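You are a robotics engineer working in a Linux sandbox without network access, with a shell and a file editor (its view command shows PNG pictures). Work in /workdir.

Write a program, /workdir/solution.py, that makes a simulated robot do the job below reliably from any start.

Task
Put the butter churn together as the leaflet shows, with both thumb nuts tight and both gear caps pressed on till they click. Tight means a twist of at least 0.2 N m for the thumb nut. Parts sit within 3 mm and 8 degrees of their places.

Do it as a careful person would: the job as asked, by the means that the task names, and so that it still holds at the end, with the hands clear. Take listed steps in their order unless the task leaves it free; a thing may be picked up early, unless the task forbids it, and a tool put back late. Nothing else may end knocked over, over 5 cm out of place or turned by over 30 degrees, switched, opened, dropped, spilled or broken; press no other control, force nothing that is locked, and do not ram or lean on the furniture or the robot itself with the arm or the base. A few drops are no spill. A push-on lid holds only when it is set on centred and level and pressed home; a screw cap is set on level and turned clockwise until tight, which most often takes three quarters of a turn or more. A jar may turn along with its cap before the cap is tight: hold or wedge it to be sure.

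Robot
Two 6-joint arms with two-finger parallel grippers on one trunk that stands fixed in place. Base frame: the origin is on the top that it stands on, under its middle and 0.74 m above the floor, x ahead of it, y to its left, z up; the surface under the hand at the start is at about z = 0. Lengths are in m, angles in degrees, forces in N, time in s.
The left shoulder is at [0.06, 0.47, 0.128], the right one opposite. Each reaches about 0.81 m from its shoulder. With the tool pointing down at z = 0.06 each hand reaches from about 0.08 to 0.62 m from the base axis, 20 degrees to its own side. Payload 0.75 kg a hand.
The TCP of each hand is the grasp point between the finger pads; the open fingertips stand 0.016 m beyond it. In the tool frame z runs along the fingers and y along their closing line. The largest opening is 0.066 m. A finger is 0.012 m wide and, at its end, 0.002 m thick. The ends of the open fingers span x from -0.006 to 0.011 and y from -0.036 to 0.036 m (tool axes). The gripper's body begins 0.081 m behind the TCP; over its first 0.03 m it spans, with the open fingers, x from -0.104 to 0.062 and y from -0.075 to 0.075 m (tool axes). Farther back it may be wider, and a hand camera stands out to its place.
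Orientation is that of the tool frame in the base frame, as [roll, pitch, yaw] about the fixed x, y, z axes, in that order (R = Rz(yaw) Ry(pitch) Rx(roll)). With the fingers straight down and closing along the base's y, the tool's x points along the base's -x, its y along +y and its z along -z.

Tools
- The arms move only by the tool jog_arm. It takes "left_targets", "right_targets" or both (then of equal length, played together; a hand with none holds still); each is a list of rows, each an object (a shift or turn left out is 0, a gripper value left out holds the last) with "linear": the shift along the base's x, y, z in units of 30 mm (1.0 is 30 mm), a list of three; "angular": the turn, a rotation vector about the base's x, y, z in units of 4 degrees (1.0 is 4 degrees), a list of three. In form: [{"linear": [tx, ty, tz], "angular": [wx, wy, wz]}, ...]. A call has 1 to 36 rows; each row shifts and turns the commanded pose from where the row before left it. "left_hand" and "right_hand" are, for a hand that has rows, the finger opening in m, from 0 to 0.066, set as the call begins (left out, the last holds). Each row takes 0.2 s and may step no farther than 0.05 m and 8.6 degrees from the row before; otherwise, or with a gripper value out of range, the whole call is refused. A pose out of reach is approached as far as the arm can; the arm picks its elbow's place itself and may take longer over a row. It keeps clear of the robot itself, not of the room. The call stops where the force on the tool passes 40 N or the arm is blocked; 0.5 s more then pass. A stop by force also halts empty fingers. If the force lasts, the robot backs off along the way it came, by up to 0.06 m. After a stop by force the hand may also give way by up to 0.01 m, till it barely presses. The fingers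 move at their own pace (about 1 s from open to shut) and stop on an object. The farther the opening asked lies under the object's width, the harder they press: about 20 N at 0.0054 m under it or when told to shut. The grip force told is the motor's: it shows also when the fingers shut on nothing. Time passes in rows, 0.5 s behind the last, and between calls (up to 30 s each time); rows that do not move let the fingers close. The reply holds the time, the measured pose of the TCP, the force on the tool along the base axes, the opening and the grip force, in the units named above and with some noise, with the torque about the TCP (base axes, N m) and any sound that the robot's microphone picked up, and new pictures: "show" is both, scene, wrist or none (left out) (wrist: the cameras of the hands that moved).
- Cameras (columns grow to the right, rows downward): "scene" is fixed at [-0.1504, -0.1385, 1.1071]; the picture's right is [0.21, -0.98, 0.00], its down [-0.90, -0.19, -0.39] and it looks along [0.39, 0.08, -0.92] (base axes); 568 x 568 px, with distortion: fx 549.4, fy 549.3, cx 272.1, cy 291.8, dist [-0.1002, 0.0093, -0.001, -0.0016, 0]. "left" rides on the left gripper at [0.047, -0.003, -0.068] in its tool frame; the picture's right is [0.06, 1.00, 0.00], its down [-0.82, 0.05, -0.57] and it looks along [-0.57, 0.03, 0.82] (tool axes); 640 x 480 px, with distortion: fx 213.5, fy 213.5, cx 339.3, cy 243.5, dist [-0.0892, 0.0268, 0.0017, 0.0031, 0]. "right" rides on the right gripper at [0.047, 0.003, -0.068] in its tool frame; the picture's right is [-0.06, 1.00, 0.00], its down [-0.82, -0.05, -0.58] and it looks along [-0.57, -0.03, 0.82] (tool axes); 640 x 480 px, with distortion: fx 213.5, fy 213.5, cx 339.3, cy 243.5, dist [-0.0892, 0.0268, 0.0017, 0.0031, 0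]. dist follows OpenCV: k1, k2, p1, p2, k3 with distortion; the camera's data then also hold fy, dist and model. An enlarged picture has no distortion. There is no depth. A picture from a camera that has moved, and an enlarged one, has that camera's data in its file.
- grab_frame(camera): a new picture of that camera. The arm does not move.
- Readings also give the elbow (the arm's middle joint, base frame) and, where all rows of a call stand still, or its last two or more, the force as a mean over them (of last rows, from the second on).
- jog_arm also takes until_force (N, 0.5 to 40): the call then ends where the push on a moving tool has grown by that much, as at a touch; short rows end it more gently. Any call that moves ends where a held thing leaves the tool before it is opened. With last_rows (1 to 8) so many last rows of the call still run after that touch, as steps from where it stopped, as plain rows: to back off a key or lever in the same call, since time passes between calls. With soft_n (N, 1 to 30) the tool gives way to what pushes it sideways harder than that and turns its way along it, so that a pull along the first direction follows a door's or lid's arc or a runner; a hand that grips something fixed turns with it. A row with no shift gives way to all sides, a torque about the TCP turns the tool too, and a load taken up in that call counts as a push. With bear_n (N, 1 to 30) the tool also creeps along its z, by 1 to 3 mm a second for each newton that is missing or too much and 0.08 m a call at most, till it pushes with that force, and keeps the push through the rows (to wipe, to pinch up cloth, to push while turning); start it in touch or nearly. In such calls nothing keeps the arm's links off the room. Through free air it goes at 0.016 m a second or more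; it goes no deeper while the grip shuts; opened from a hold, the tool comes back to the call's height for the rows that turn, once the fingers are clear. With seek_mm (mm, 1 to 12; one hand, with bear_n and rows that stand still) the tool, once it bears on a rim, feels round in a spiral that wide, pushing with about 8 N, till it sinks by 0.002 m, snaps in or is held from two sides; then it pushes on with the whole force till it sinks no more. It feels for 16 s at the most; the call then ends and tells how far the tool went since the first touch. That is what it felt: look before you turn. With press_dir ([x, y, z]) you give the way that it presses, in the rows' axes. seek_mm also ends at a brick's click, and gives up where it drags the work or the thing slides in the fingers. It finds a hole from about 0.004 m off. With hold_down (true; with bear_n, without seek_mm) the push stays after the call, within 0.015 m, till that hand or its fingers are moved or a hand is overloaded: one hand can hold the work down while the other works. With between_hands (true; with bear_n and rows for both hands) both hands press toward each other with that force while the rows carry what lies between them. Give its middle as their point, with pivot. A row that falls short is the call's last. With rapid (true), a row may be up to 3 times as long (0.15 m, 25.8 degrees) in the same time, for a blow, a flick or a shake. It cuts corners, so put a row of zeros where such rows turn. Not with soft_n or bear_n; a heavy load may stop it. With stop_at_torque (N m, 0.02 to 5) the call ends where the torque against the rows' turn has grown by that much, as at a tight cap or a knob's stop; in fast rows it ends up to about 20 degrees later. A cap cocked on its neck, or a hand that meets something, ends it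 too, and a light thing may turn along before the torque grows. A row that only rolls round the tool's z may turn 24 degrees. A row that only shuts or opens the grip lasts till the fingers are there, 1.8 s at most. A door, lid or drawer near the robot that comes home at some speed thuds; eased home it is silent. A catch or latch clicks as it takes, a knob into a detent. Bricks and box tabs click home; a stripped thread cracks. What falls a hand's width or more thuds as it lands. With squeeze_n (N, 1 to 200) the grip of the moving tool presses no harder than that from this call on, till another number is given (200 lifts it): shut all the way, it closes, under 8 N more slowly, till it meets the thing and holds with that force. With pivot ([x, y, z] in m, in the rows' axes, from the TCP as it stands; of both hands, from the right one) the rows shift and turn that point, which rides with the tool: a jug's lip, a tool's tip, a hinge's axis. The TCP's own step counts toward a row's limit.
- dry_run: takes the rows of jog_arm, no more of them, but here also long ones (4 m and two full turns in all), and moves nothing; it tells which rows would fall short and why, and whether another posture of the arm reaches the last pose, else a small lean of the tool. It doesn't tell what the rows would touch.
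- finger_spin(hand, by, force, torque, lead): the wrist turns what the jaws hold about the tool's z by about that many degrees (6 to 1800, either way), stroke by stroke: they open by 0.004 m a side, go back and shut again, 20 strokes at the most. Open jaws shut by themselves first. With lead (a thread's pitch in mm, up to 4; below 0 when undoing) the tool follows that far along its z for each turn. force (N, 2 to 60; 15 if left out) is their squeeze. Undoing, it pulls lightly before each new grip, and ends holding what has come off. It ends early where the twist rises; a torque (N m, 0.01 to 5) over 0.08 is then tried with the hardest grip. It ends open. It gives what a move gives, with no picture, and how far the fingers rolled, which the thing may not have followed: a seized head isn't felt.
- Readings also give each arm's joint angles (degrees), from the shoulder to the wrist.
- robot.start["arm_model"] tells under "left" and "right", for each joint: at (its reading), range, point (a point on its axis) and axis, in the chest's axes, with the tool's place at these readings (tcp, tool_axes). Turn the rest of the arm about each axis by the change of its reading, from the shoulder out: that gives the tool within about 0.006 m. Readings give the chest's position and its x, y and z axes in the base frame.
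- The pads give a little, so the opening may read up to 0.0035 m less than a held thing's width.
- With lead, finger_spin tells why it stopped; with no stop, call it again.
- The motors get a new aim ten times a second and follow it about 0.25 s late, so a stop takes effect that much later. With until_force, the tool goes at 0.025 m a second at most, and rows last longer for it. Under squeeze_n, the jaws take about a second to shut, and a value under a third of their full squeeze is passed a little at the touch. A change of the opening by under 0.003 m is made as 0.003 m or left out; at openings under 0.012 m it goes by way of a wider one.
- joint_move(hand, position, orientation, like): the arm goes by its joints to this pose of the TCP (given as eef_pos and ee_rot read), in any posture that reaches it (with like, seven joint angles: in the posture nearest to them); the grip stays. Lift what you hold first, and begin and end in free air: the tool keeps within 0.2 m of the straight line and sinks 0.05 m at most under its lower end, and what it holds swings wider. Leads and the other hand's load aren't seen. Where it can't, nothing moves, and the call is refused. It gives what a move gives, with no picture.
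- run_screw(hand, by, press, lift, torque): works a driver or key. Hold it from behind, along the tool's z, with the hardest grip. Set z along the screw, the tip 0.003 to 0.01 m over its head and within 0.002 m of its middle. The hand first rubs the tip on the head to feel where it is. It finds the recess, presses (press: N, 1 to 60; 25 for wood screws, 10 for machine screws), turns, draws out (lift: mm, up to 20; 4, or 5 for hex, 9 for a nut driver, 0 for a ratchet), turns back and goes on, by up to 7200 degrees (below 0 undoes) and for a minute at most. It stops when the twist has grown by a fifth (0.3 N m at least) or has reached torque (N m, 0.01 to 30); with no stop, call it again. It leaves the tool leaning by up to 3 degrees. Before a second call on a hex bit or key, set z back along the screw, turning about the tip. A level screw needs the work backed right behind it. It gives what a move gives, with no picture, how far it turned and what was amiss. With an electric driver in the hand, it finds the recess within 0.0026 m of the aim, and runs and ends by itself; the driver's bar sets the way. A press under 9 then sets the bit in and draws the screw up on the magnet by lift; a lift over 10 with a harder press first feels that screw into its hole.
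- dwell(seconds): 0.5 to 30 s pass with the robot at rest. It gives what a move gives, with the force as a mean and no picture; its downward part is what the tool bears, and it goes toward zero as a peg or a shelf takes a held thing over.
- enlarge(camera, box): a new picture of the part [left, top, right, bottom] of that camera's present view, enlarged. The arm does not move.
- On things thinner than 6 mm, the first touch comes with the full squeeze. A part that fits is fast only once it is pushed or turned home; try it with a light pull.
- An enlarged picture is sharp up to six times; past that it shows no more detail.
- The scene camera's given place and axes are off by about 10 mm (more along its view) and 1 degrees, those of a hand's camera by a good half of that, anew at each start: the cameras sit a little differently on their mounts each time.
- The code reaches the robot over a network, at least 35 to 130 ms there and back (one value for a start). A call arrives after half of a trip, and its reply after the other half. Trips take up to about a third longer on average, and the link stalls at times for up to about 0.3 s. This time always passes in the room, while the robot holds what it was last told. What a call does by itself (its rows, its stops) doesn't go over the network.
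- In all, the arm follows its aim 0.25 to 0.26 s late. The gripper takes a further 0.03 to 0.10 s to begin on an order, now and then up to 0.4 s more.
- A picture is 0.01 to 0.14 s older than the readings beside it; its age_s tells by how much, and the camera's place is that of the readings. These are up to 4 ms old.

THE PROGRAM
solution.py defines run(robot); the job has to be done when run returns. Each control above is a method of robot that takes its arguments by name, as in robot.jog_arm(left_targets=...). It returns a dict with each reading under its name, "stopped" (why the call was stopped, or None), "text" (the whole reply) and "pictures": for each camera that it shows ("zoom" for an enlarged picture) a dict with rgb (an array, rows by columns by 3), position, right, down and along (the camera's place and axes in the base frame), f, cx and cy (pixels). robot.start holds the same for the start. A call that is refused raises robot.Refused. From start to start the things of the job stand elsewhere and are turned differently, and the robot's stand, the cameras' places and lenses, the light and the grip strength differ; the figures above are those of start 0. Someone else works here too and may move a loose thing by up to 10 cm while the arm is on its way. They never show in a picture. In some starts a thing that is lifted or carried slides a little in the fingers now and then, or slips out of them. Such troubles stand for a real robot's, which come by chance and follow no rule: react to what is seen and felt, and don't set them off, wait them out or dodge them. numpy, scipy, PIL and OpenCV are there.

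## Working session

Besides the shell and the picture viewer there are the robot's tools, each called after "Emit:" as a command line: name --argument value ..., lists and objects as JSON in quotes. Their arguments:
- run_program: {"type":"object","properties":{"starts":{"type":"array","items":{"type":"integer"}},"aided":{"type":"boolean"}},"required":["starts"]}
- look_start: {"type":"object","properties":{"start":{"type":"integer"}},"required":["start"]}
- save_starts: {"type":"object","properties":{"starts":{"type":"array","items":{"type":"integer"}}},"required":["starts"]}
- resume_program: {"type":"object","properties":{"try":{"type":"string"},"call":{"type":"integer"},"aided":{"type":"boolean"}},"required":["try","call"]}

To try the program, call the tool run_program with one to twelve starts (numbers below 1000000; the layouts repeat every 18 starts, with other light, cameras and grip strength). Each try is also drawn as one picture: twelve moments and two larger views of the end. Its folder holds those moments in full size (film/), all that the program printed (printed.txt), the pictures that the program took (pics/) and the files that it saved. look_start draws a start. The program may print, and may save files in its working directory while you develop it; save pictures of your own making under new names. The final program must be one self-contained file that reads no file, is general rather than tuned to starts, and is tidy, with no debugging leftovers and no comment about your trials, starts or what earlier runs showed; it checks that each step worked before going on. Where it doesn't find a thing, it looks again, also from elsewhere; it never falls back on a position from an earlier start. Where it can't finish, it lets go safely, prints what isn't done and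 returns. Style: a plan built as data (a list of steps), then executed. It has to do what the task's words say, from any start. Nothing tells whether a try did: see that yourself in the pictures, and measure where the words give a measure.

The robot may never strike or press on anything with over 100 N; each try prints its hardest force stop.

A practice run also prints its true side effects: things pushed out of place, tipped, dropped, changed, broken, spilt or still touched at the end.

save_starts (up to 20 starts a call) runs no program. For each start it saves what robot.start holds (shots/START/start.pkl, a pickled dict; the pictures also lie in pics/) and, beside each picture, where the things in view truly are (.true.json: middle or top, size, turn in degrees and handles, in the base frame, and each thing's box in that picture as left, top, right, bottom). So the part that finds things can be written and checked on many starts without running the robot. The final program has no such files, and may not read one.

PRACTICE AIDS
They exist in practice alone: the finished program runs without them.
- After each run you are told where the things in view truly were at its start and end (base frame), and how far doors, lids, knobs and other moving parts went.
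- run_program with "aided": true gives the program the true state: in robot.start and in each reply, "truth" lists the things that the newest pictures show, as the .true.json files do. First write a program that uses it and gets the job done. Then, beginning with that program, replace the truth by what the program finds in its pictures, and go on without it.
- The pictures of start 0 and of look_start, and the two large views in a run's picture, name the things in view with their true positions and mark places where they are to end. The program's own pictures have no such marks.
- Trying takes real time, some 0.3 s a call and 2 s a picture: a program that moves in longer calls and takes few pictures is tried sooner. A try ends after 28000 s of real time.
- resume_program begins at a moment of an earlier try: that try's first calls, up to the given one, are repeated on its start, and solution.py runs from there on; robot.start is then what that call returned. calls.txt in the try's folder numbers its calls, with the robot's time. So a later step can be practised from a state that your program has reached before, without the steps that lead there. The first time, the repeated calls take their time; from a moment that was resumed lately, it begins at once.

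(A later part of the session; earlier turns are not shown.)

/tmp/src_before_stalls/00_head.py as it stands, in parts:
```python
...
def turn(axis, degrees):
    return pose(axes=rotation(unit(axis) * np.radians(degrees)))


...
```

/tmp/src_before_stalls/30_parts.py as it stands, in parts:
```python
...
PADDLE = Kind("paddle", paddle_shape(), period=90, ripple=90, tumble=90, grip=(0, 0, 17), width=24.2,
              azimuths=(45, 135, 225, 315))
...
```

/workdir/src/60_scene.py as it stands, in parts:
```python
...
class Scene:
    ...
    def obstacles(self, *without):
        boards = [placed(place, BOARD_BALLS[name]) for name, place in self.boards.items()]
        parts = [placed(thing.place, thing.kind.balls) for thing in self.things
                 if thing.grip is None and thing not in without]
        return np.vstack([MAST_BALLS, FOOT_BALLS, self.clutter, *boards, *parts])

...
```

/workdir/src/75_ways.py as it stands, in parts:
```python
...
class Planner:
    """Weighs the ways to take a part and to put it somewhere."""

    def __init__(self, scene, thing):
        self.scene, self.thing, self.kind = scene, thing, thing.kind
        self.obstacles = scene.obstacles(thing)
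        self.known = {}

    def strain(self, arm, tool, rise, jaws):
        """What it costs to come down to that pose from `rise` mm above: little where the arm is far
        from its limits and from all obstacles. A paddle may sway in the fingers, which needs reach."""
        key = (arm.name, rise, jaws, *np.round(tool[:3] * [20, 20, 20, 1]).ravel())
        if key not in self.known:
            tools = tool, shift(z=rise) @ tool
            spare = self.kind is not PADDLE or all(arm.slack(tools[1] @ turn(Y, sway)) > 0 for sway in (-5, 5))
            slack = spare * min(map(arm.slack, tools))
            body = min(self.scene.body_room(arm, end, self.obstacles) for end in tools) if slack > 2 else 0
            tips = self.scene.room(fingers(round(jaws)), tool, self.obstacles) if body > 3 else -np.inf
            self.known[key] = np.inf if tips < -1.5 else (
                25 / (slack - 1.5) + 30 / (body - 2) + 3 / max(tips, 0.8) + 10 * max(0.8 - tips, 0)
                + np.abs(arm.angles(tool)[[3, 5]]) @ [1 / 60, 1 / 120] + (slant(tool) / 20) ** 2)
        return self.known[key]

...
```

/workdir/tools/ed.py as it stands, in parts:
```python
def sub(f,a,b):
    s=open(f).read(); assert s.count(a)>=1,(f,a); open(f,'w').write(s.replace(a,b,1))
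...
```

```bash
cd /workdir && python3 - <<'EOF'
exec(open('/workdir/tools/ed.py').read())
sub('src/75_ways.py',"""            spare = self.kind is not PADDLE or all(arm.slack(tools[1] @ turn(Y, sway)) > 0 for sway in (-5, 5))
            slack = spare * min(map(arm.slack, tools))
""","""            slack = min(map(arm.slack, tools)) * all(arm.slack(tools[1] @ turn(Y, sway)) > 0 for sway in self.sways)
""")
sub('src/75_ways.py',"""        from its limits and from all obstacles. A paddle may sway in the fingers, which needs reach.\"\"\"""","""        from its limits and from all obstacles.\"\"\"""")
sub('src/75_ways.py','''    """Weighs the ways to take a part and to put it somewhere."""
''','''    """Weighs the ways to take a part and to put it somewhere. A paddle `sways` by some degrees as it
    settles in the fingers, so the arm has to have reach to spare."""
''')
sub('src/75_ways.py',"""        self.known = {}
""","""        self.sways = (-5, 5) if self.kind is PADDLE and thing.grip is None else ()
        self.known = {}
""")
EOF
grep -n '.\{121,\}' src/*.py; cat src/00_head.py src/10_shape.py src/20_view.py
```

```text
"""Assembles the butter churn as its leaflet shows.

Lengths are in mm and poses are 4 x 4 matrices. Every part has an edge model that is fitted to
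enlarged pictures of the hand cameras: where it lies, how it sits in the fingers and whether it
has gone home. The job itself is the list PLAN at the end of the file.
"""
from contextlib import suppress
from copy import copy
from dataclasses import dataclass
from functools import lru_cache, partial
from itertools import combinations, islice, product

import cv2
import numpy as np
from scipy.spatial import ConvexHull
from scipy.spatial.transform import Rotation

cv2.setNumThreads(1)


class Setback(Exception):
    """Something did not go as planned, and the step has to be begun anew."""


class Lost(Setback):
    """A thing is not where it was thought to be, so the table has to be searched again."""


class Bump(Lost):
    """An arm has run into something that was not known to be there."""


class Doubt(Setback):
    """A fastening looks right, but the hand has not felt or heard that it holds."""


# ---------------------------------------------------------------- poses

X, Y, Z = np.eye(3)


def unit(v):
    v = np.asarray(v, float)
    return v / np.maximum(np.linalg.norm(v, axis=-1, keepdims=True), 1e-12)


def limited(v, length):
    return unit(v) * min(np.linalg.norm(v), length)


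def rotation(vector):
    """The rotation matrix of a rotation vector in radians."""
    return cv2.Rodrigues(np.asarray(vector, float))[0]


def rotation_vector(matrix):
    return Rotation.from_matrix(matrix[:3, :3]).as_rotvec()


def pose(position=(0, 0, 0), axes=None):
    result = np.eye(4)
    result[:3, 3] = position
    if axes is not None:
        result[:3, :3] = axes[:3, :3]
    return result


def shift(x=0.0, y=0.0, z=0.0):
    return pose((x, y, z))


def turn(axis, degrees):
    return pose(axes=rotation(unit(axis) * np.radians(degrees)))


def inverse(frame):
    return np.linalg.inv(frame)


def apply(frame, points):
    return np.asarray(points, float) @ frame[:3, :3].T + frame[:3, 3]


def moved(frame, step):
    """The frame after a step (shift, rotation vector) in its own axes."""
    return frame @ pose(step[:3], rotation(step[3:]))


def difference(frame, other):
    """The step in the frame's own axes that leads to the other frame."""
    relative = inverse(frame) @ other
    return np.r_[relative[:3, 3], rotation_vector(relative)]


def angle_between(a, b):
    return np.degrees(np.arccos(np.clip(unit(a) @ unit(b), -1, 1)))


def swing(a, b):
    """The smallest turn that takes direction a to direction b."""
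    axis = np.cross(a, b)
    return turn(axis if np.linalg.norm(axis) > 1e-9 else X, angle_between(a, b))


def heading(frame):
    return np.degrees(np.arctan2(frame[1, 0] - frame[0, 1], frame[0, 0] + frame[1, 1]))


def wrapped(degrees, period=360.0):
    return (degrees + period / 2) % period - period / 2


def polar(radius, degrees):
    angle = np.radians(degrees)
    return np.stack(np.broadcast_arrays(radius * np.cos(angle), radius * np.sin(angle)), -1)


# ---------------------------------------------------------------- edge models

class Shape:
    """A rigid thing: sample points on its edges, and the solids that may hide them.

    An edge sample holds the centre of its rounding, its tangent, the normals of its two faces,
    the radius of the rounding and a weight. A sample on a round flank has no face normals; the
    sign of its radius tells which of the two outlines it stands for.
    """

    def __init__(self, spacing):
        self.spacing = spacing
        self.edges = np.zeros((0, 14))
        self.tubes = []
        self.prisms = []

    def _add(self, points, tangents, first, second, radius, weight):
        points, tangents, first, second = np.broadcast_arrays(points, tangents, first, second)
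        centres = points - radius * (first + second) / (1 + np.sum(first * second, 1))[:, None]
        rest = np.tile([radius, weight], (len(points), 1))
        if weight > 0:
            self.edges = np.vstack([self.edges, np.hstack([centres, tangents, first, second, rest])])

    def _stations(self, length, least=1):
        count = max(least, int(round(length / self.spacing)))
        return (np.arange(count)[:, None] + 0.5) / count

    def turned(self, outer, inner=(), at=(0, 0), weight=1.0, solid=True):
        """A body of revolution from the bottom up: rows of radius, height[, rounding[, weight]]."""
        outer, inner = ([tuple(row) + (0.0, 1.0)[len(row) - 2:] for row in rows] for rows in (outer, inner))
        core = inner[::-1] or [(0, outer[-1][1], 0, 0), (0, outer[0][1], 0, 0)]
        profile = np.array(outer + core, float)
        sides = np.roll(profile[:, :2], -1, 0) - profile[:, :2]
        normals = unit(sides[:, ::-1] * [1, -1])
        centre = np.r_[at, 0.0]
        for i, (radius, height, rounding, share) in enumerate(profile):
            around = 360 * self._stations(2 * np.pi * radius, 16)[:, 0]
            out = np.c_[polar(1, around), 0 * around]
            first, second = (out * n[0] + Z * n[1] for n in (normals[i - 1], normals[i]))
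            self._add(centre + radius * out + height * Z, np.cross(Z, out), first, second, rounding, share * weight)
        for (r0, z0, *_), (r1, z1, *_) in zip(outer, outer[1:]):
            if z1 - z0 > 2.5 and abs(r1 - r0) < 0.2 * (z1 - z0):
                along = 0.1 + 0.8 * self._stations(z1 - z0, 2)
                for radius in (r0 + r1) / 2 * np.array([1, -1]):
                    self._add(centre + (z0 + along * (z1 - z0)) * Z, Z, 0 * Z, 0 * Z, radius, weight)
        levels = np.unique(profile[:, 1]) if solid else []
        for z0, z1 in zip(levels, levels[1:]):
            ends = [z0 + 1e-6, z1 - 1e-6]
            outside, bore = (np.interp(ends, *np.array(rows)[:, 1::-1].T) for rows in (outer, core[::-1]))
            self.tubes.append((*at, z0, z1, outside.min(), bore.max()))
        return self

    def prism(self, loops, z0, z1, rounding=0.0, weight=1.0, upright=True, foot=0.5, gap=()):
        """Outlines drawn up from z0 to z1: the outer one counter-clockwise, holes clockwise. A gap
        is a hole without edges of its own."""
        walls = [np.c_[gap, np.roll(gap, -1, 0) - gap]] if len(gap) else []
        for loop in loops:
            start = np.c_[loop, np.zeros(len(loop))]
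            sides = np.roll(start, -1, 0) - start
            normals = unit(np.cross(sides, Z))
            walls.append(np.c_[start[:, :2], sides[:, :2]])
            for i, (corner, side, normal) in enumerate(zip(start, sides, normals)):
                length = np.linalg.norm(side)
                along = corner + side * (0.5 + (self._stations(length) - 0.5) * (1 - 2 * rounding / length))
                self._add(along + z1 * Z, unit(side), normal, Z, rounding, weight)
                self._add(along + z0 * Z, unit(side), normal, -Z, rounding, weight * foot)
                if upright and np.cross(normals[i - 1], normal)[2] > 0.5:
                    heights = z0 + (0.1 + 0.8 * self._stations(z1 - z0)) * (z1 - z0)
                    self._add(corner + heights * Z, Z, normals[i - 1], normal, rounding, weight)
        self.prisms.append((np.vstack(walls), z0, z1, rounding))
        return self

    def wire(self, corners):
        """A line of edges that always shows as an outline."""
        for start, end in zip(np.array(corners[:-1], float), np.array(corners[1:], float)):
            along = 0.05 + 0.9 * self._stations(np.linalg.norm(end - start))
            self._add(start + along * (end - start), unit(end - start), 0 * Z, 0 * Z, 1e-6, 1.0)
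        return self

    def joined(self, other, place=np.eye(4), weight=1.0):
        """This shape together with another that stands upright at the given place."""
        both = Shape(self.spacing)
        edges = other.edges.copy()
        edges[:, :12] = (edges[:, :12].reshape(-1, 3) @ place[:3, :3].T).reshape(-1, 12)
        edges[:, :3] += place[:3, 3]
        edges[:, 13] *= weight
        flat, (dx, dy, dz) = place[:2, :2], place[:3, 3]
        both.edges = np.vstack([self.edges, edges[edges[:, 13] > 0]])
        both.tubes = self.tubes + [(*(flat @ [x, y] + [dx, dy]), z0 + dz, z1 + dz, radius, bore)
                                   for x, y, z0, z1, radius, bore in other.tubes]
        both.prisms = self.prisms + [(np.c_[w[:, :2] @ flat.T + [dx, dy], w[:, 2:] @ flat.T], z0 + dz, z1 + dz, r)
                                     for w, z0, z1, r in other.prisms]
        return both

    def balls(self):
        """Points with radii that stand for the thing when it is an obstacle."""
        slim = self.edges[np.abs(self.edges[:, 12]) < 14]
        _, chosen = np.unique(np.round(slim[:, :3] / 3), axis=0, return_index=True)
        return np.c_[slim[chosen, :3], np.abs(slim[chosen, 12])]

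    def hides(self, points, eye):
        """Which of the points lie behind or in a solid, seen from the eye (own frame)."""
        hidden = np.zeros(len(points), bool)
        rays = eye - points
        climb = np.where(np.abs(rays[:, 2]) < 1e-6, 1e-6, rays[:, 2])

        def within(z0, z1):
            ends = np.clip(np.sort((np.array([[z0], [z1]]) - points[:, 2]) / climb, 0), 0, 1)
            which = np.flatnonzero((ends[1] > ends[0]) & ~hidden)
            first, last = (points[which, :2] + end[which, None] * rays[which, :2] for end in ends)
            return which, first, last - first

        for x, y, z0, z1, radius, bore in self.tubes:
            which, start, run = within(z0, z1)
            start = start - [x, y]
            share = np.clip(-np.sum(start * run, 1) / (np.sum(run * run, 1) + 1e-12), 0, 1)
            nearest = np.linalg.norm(start + share[:, None] * run, axis=1)
            farthest = np.maximum(np.linalg.norm(start, axis=1), np.linalg.norm(start + run, axis=1))
            hidden[which] = (nearest < radius) & (farthest > bore)
        for walls, z0, z1, _ in self.prisms:
            which, start, run = within(z0, z1)
            run = run + 1e-6
            dx, dy = walls[:, 0] - start[:, :1], walls[:, 1] - start[:, 1:]
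            across = run[:, :1] * walls[:, 3] - run[:, 1:] * walls[:, 2] + 1e-15
            on_ray = (dx * walls[:, 3] - dy * walls[:, 2]) / across
            on_wall = (dx * run[:, 1:] - dy * run[:, :1]) / across
            crossing = (on_wall >= 0) & (on_wall < 1) & (on_ray > 0)
            hidden[which] = (crossing & (on_ray < 1)).any(1) | (crossing.sum(1) % 2 == 1)
        return hidden

    def outline(self, eye):
        """The edges that show from the eye: points, tangents, outward normals, weights, and
        whether each is a silhouette."""
        centre, tangent, first, second = (self.edges[:, i:i + 3] for i in (0, 3, 6, 9))
        radius, weight = self.edges[:, 12:].T
        sight = unit(centre - eye)
        side = unit(np.cross(tangent, sight))
        middle = first + second
        flank = ~middle.any(1)
        facing = np.c_[np.sum(first * sight, 1), np.sum(second * sight, 1)] < 0
        contour = flank | (facing[:, 0] != facing[:, 1])
        side *= np.where(flank, np.sign(radius), np.sign(np.sum(side * middle, 1)))[:, None]
        outward = np.where(contour[:, None], side, unit(middle))
        points = centre + np.abs(radius)[:, None] * outward
        weight = weight * np.where(contour, 1.0, np.where(radius > 0.45, 0.15, 0.6))
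        shown = np.flatnonzero((flank | facing.any(1)) & (np.abs(np.sum(tangent * sight, 1)) < 0.98))
        clear = points + outward * np.where(flank, 0.2, 0.2 + 0.45 * radius)[:, None]
        shown = shown[~self.hides(clear[shown], eye)]
        return points[shown], tangent[shown], outward[shown], weight[shown], contour[shown]


def rectangle(length, width):
    return np.array([[1, -1], [1, 1], [-1, 1], [-1, -1]]) * [length / 2, width / 2]


def toothed(count, tooth):
    """The outline of a gear; a half tooth is given from the root up as radius and half width."""
    radius, half = np.array(tooth, float).T
    spread = np.degrees(np.arcsin(half / radius))
    angles = np.arange(count)[:, None] * 360 / count + np.r_[-spread, spread[::-1]]
    return polar(np.r_[radius, radius[::-1]], angles).reshape(-1, 2)


class Hull:
    """The convex solid round some points."""

    def __init__(self, corners):
        self.corners = np.array(list(corners), float)
        self.planes = np.unique(ConvexHull(self.corners).equations.round(6), axis=0)

    def depths(self, points):
        return points @ self.planes[:, :3].T + self.planes[:, 3]

    def distance(self, points):
        return self.depths(points).max(1)

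    def hides(self, points, eye):
        here, there = self.depths(points) - 0.4, self.depths(eye) - 0.4
        crossing = here / (here - there + 1e-12)
        enters = np.where(here > 0, np.where(there > 0, 2, crossing), 0).max(1)
        leaves = np.where(there > 0, np.where(here > 0, -1, crossing), 1).min(1)
        return enters < leaves


# ---------------------------------------------------------------- pictures and fitting

@dataclass(eq=False)
class Image:
    rgb: np.ndarray

    @lru_cache(maxsize=8)
    def blurred(self, sigma):
        return cv2.GaussianBlur(self.rgb.astype(np.float32), (0, 0), sigma)

    @lru_cache(maxsize=3)
    def edge_layers(self, pitch):
        """For eight directions: how clearly the thinned image has an edge across it nearby."""
        image = self.blurred(0.8 * pitch)[::pitch, ::pitch]
        level = np.linalg.norm(image, axis=2) + 40
        du, dv = (cv2.Sobel(image, cv2.CV_32F, *order, scale=0.25) for order in ((1, 0), (0, 1)))
        uu, vv, uv = (np.sum(a * b, 2) / level ** 2 for a, b in ((du, du), (dv, dv), (du, dv)))
        power = uu + vv
        clarity = power / (power + 0.06 ** 2)
        layers = (clarity * ((c * c * uu + 2 * c * s * uv + s * s * vv) / (power + 1e-9)) ** 4
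                  for c, s in polar(1, np.arange(8) * 22.5).astype(np.float32))
        return [cv2.GaussianBlur(layer, (0, 0), 0.8) - 0.5 * cv2.blur(layer, (15, 15)) for layer in layers]


class View:
    """One picture with its lens; `frame` is the camera's pose."""

    def __init__(self, picture, frame=None):
        self.image = Image(picture["rgb"])
        self.height, self.width = picture["rgb"].shape[:2]
        self.focal = np.array([picture["f"], picture.get("fy", picture["f"])])
        self.centre = np.array([picture["cx"], picture["cy"]])
        self.distortion = np.array(picture.get("dist", np.zeros(5)), float)
        axes = np.c_[picture["right"], picture["down"], picture["along"]]
        self.frame = frame if frame is not None else pose(
            np.array(picture["position"]) * 1000, Rotation.from_matrix(axes).as_matrix())
        self.free = np.ones((self.height, self.width), np.uint8)
        self.screens = []

    def cover(self, hulls, frame):
        """Marks what those solids hide."""
        for hull in hulls:
            corners = apply(frame, hull.corners)
            shares = np.linspace(0, 1, 12)[:, None, None, None]
            points = (corners[:, None] + shares * (corners - corners[:, None])).reshape(-1, 3)
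            pixels = self.project(points[unit(points - self.eye) @ self.frame[:3, 2] > 0.35])
            outline = cv2.convexHull(np.clip(pixels, -3000, 3000).astype(np.int32))
            cv2.fillConvexPoly(self.free, outline, 0)
            cv2.polylines(self.free, [outline], True, 0, 5)

    @property
    def eye(self):
        return self.frame[:3, 3]

    def shifted(self, way):
        result = copy(self)
        result.frame = pose(way) @ self.frame
        return result

    def project(self, points):
        local = (np.asarray(points, float) - self.eye) @ self.frame[:3, :3]
        x, y = np.moveaxis(local[..., :2] / np.maximum(local[..., 2:], 1e-3), -1, 0)
        if self.distortion.any():
            k1, k2, p1, p2, k3 = self.distortion
            square = np.minimum(x * x + y * y, 8.0)
            gain = 1 + square * (k1 + square * (k2 + square * k3))
            x, y = (x * gain + 2 * p1 * x * y + p2 * (square + 2 * x * x),
                    y * gain + 2 * p2 * x * y + p1 * (square + 2 * y * y))
        return np.stack([x, y], -1) * self.focal + self.centre

    def rays(self, pixels):
        flat = ((np.asarray(pixels, float) - self.centre) / self.focal).reshape(-1, 1, 2)
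        if self.distortion.any():
            flat = cv2.undistortPointsIter(flat, np.eye(3), self.distortion, None, None, (3, 30, 1e-7))
        return unit(np.c_[flat[:, 0], np.ones(len(flat))]) @ self.frame[:3, :3].T

    def shows(self, points):
        pixels = self.project(points).round()
        inside = np.all((pixels > 3) & (pixels < np.array([self.width, self.height]) - 4), -1)
        inside &= unit(points - self.eye) @ self.frame[:3, 2] > 0.4
        columns, rows = (pixels * inside[:, None]).astype(int).T
        return inside & (self.free[rows, columns] > 0)

    def colours(self, pixels, sigma=1.0):
        grid = np.asarray(pixels, np.float32)
        found = cv2.remap(self.image.blurred(sigma), grid.reshape(len(grid), -1, 2), None, cv2.INTER_LINEAR,
                          borderMode=cv2.BORDER_REPLICATE)
        return found.reshape(grid.shape[:-1] + (3,))

    def scale(self, point):
        """Pixels for each mm at that point."""
        ray = unit(point - self.eye)
        return np.linalg.norm(self.project(point + unit(np.cross(ray, self.frame[:3, 1]))) - self.project(point))


class Trace:
    """The model's edges in one view, and the picture's edges that lie beside them."""

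    def __init__(self, view, shape, place, screens=(), limit=500):
        self.view = view
        points, tangents, outward, weight, contour = shape.outline(apply(inverse(place), view.eye))
        world = apply(place, points)
        keep = np.flatnonzero(view.shows(world))
        for screen, frame in (*view.screens, *screens):
            back = inverse(frame)
            keep = keep[~screen.hides(apply(back, world[keep]), apply(back, view.eye))]
        if len(keep) > limit:
            keep = keep[np.linspace(0, len(keep) - 1, limit).astype(int)]
        self.points, self.weight, self.contour = points[keep], weight[keep], contour[keep]
        self.pixels = view.project(world[keep])
        self.along = unit(view.project(apply(place, self.points + 0.1 * tangents[keep])) - self.pixels)
        self.normals = self.along[:, ::-1] * [1, -1]
        out = view.project(apply(place, self.points + 0.1 * outward[keep])) - self.pixels
        self.normals *= np.where(np.sum(out * self.normals, 1) < 0, -1, 1)[:, None]
        self.offsets = self.strength = None

    @property
    def directions(self):
        """For each sample, which of an image's eight edge layers it belongs to."""
        return np.round(np.arctan2(self.normals[:, 1], self.normals[:, 0]) / np.pi * 8).astype(int) % 8

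    def search(self, reach):
        """Finds the steps in colour across each edge, up to `reach` pixels to both sides."""
        pitch = max(1, int(reach / 7))
        stations = np.arange(-int(reach / pitch) - 2, int(reach / pitch) + 3) * pitch
        line = self.pixels[:, None] + stations[:, None] * self.normals[:, None]
        sigma = 0.8 * min(pitch, 3)
        profile = sum(self.view.colours(line + k * pitch * self.along[:, None], sigma) for k in (-1.5, 0, 1.5)) / 3
        slope = np.linalg.norm(profile[:, 2:] - profile[:, :-2], axis=2)
        before, here, after = slope[:, :-2], slope[:, 1:-1], slope[:, 2:]
        peak = (here > before) & (here >= after)
        self.offsets = stations[2:-2] + pitch * peak * (after - before) / (2 * (2 * here - before - after) + 1e-6)
        contrast = here / (np.linalg.norm(profile[:, 2:-2], axis=2) + 40)
        clarity = contrast ** 2 / (contrast ** 2 + 0.05 ** 2)
        self.strength = peak * clarity * (0.75 + 0.25 * np.minimum(contrast / 0.3, 1))
        return self

    def pulls(self, place, width):
        """For each sample: how far the picture's edge lies off it, and how surely."""
        drift = np.sum((self.view.project(apply(place, self.points)) - self.pixels) * self.normals, 1)
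        gaps = self.offsets - drift[:, None]
        votes = self.strength * np.exp(-0.5 * (gaps / width) ** 2)
        total = votes.sum(1)
        return np.sum(votes * gaps, 1) / (total + 1e-9), total / (total + 0.15), votes.max(1)

    def jacobian(self, place):
        base = self.view.project(apply(place, self.points))
        slopes = np.stack([np.sum((self.view.project(apply(place, self.points + 0.01 * axis)) - base)
                                  * self.normals, 1) * 100 for axis in (X, Y, Z)], 1)
        return np.c_[slopes, np.cross(self.points, slopes)]


@dataclass
class Fit:
    place: np.ndarray
    score: float
    count: float
    information: np.ndarray


def firmness(across, along, tilt, spin):
    """The information matrix of a guess that is good to so many mm and degrees (own axes)."""
    return np.diag(np.r_[across, across, along, np.radians([tilt, tilt, spin])] ** -2.0)


def fit(views, shape, place, prior, reaches=(14, 7, 4, 3), screens=(), anchor=None):
    """Moves the shape till its edges lie on those of the pictures."""
    anchor = place if anchor is None else anchor
    score, count, information = 0.0, 0.0, np.zeros((6, 6))
    for reach in reaches:
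        traces = [Trace(view, shape, place, screens) for view in views]
        traces = [trace.search(reach) for trace in traces if len(trace.points)]
        if not traces:
            return Fit(place, 0.0, 0.0, np.zeros((6, 6)))
        slopes = np.vstack([trace.jacobian(place) for trace in traces])
        weight = np.concatenate([trace.weight for trace in traces])
        for width in reach * np.array([0.5, 0.45, 0.4, 0.35, 0.3]):
            gaps, trust, best = np.hstack([trace.pulls(place, width) for trace in traces])
            weighted = slopes.T * weight * trust / (4 * width ** 2)
            information = weighted @ slopes
            step = np.linalg.solve(information + prior, weighted @ gaps + prior @ difference(place, anchor))
            place = moved(place, step)
        count = weight.sum()
        score = weight @ best / count
    return Fit(place, score, count, information)


def slide(view, shape, place, reach, screens=(), keep=1):
    """Tries the shape at all shifts across the line of sight, up to `reach` mm; gives the best
    places, each with its score."""
    trace = Trace(view, shape, place, screens, limit=160)
    if len(trace.points) < 8:
        return []
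    middle = apply(place, trace.points.mean(0))
    scale = view.scale(middle)
    pitch = int(np.clip(round(np.ptp(trace.pixels, axis=0).max() / 60), 1, 4))
    span = int(min(reach * scale, 250) / pitch) + 1
    layers = view.image.edge_layers(pitch)
    total = np.zeros((2 * span + 1, 2 * span + 1), np.float32)
    for (u, v), direction, weight in zip(np.round(trace.pixels / pitch).astype(int), trace.directions, trace.weight):
        top, left = max(span - v, 0), max(span - u, 0)
        patch = layers[direction][v - span + top:v + span + 1, u - span + left:u + span + 1]
        total[top:top + patch.shape[0], left:left + patch.shape[1]] += weight * patch
    total /= trace.weight.sum()
    rows, columns = np.nonzero(total == cv2.dilate(total, np.ones((7, 7))))
    found = []
    for i in np.argsort(-total[rows, columns])[:keep]:
        ray = view.rays(view.project(middle) + (np.array([columns[i], rows[i]]) - span) * pitch)[0]
        offset = view.eye + ray * np.linalg.norm(middle - view.eye) - middle
        found.append((float(total[rows[i], columns[i]]), pose(offset) @ place))
    return found
```

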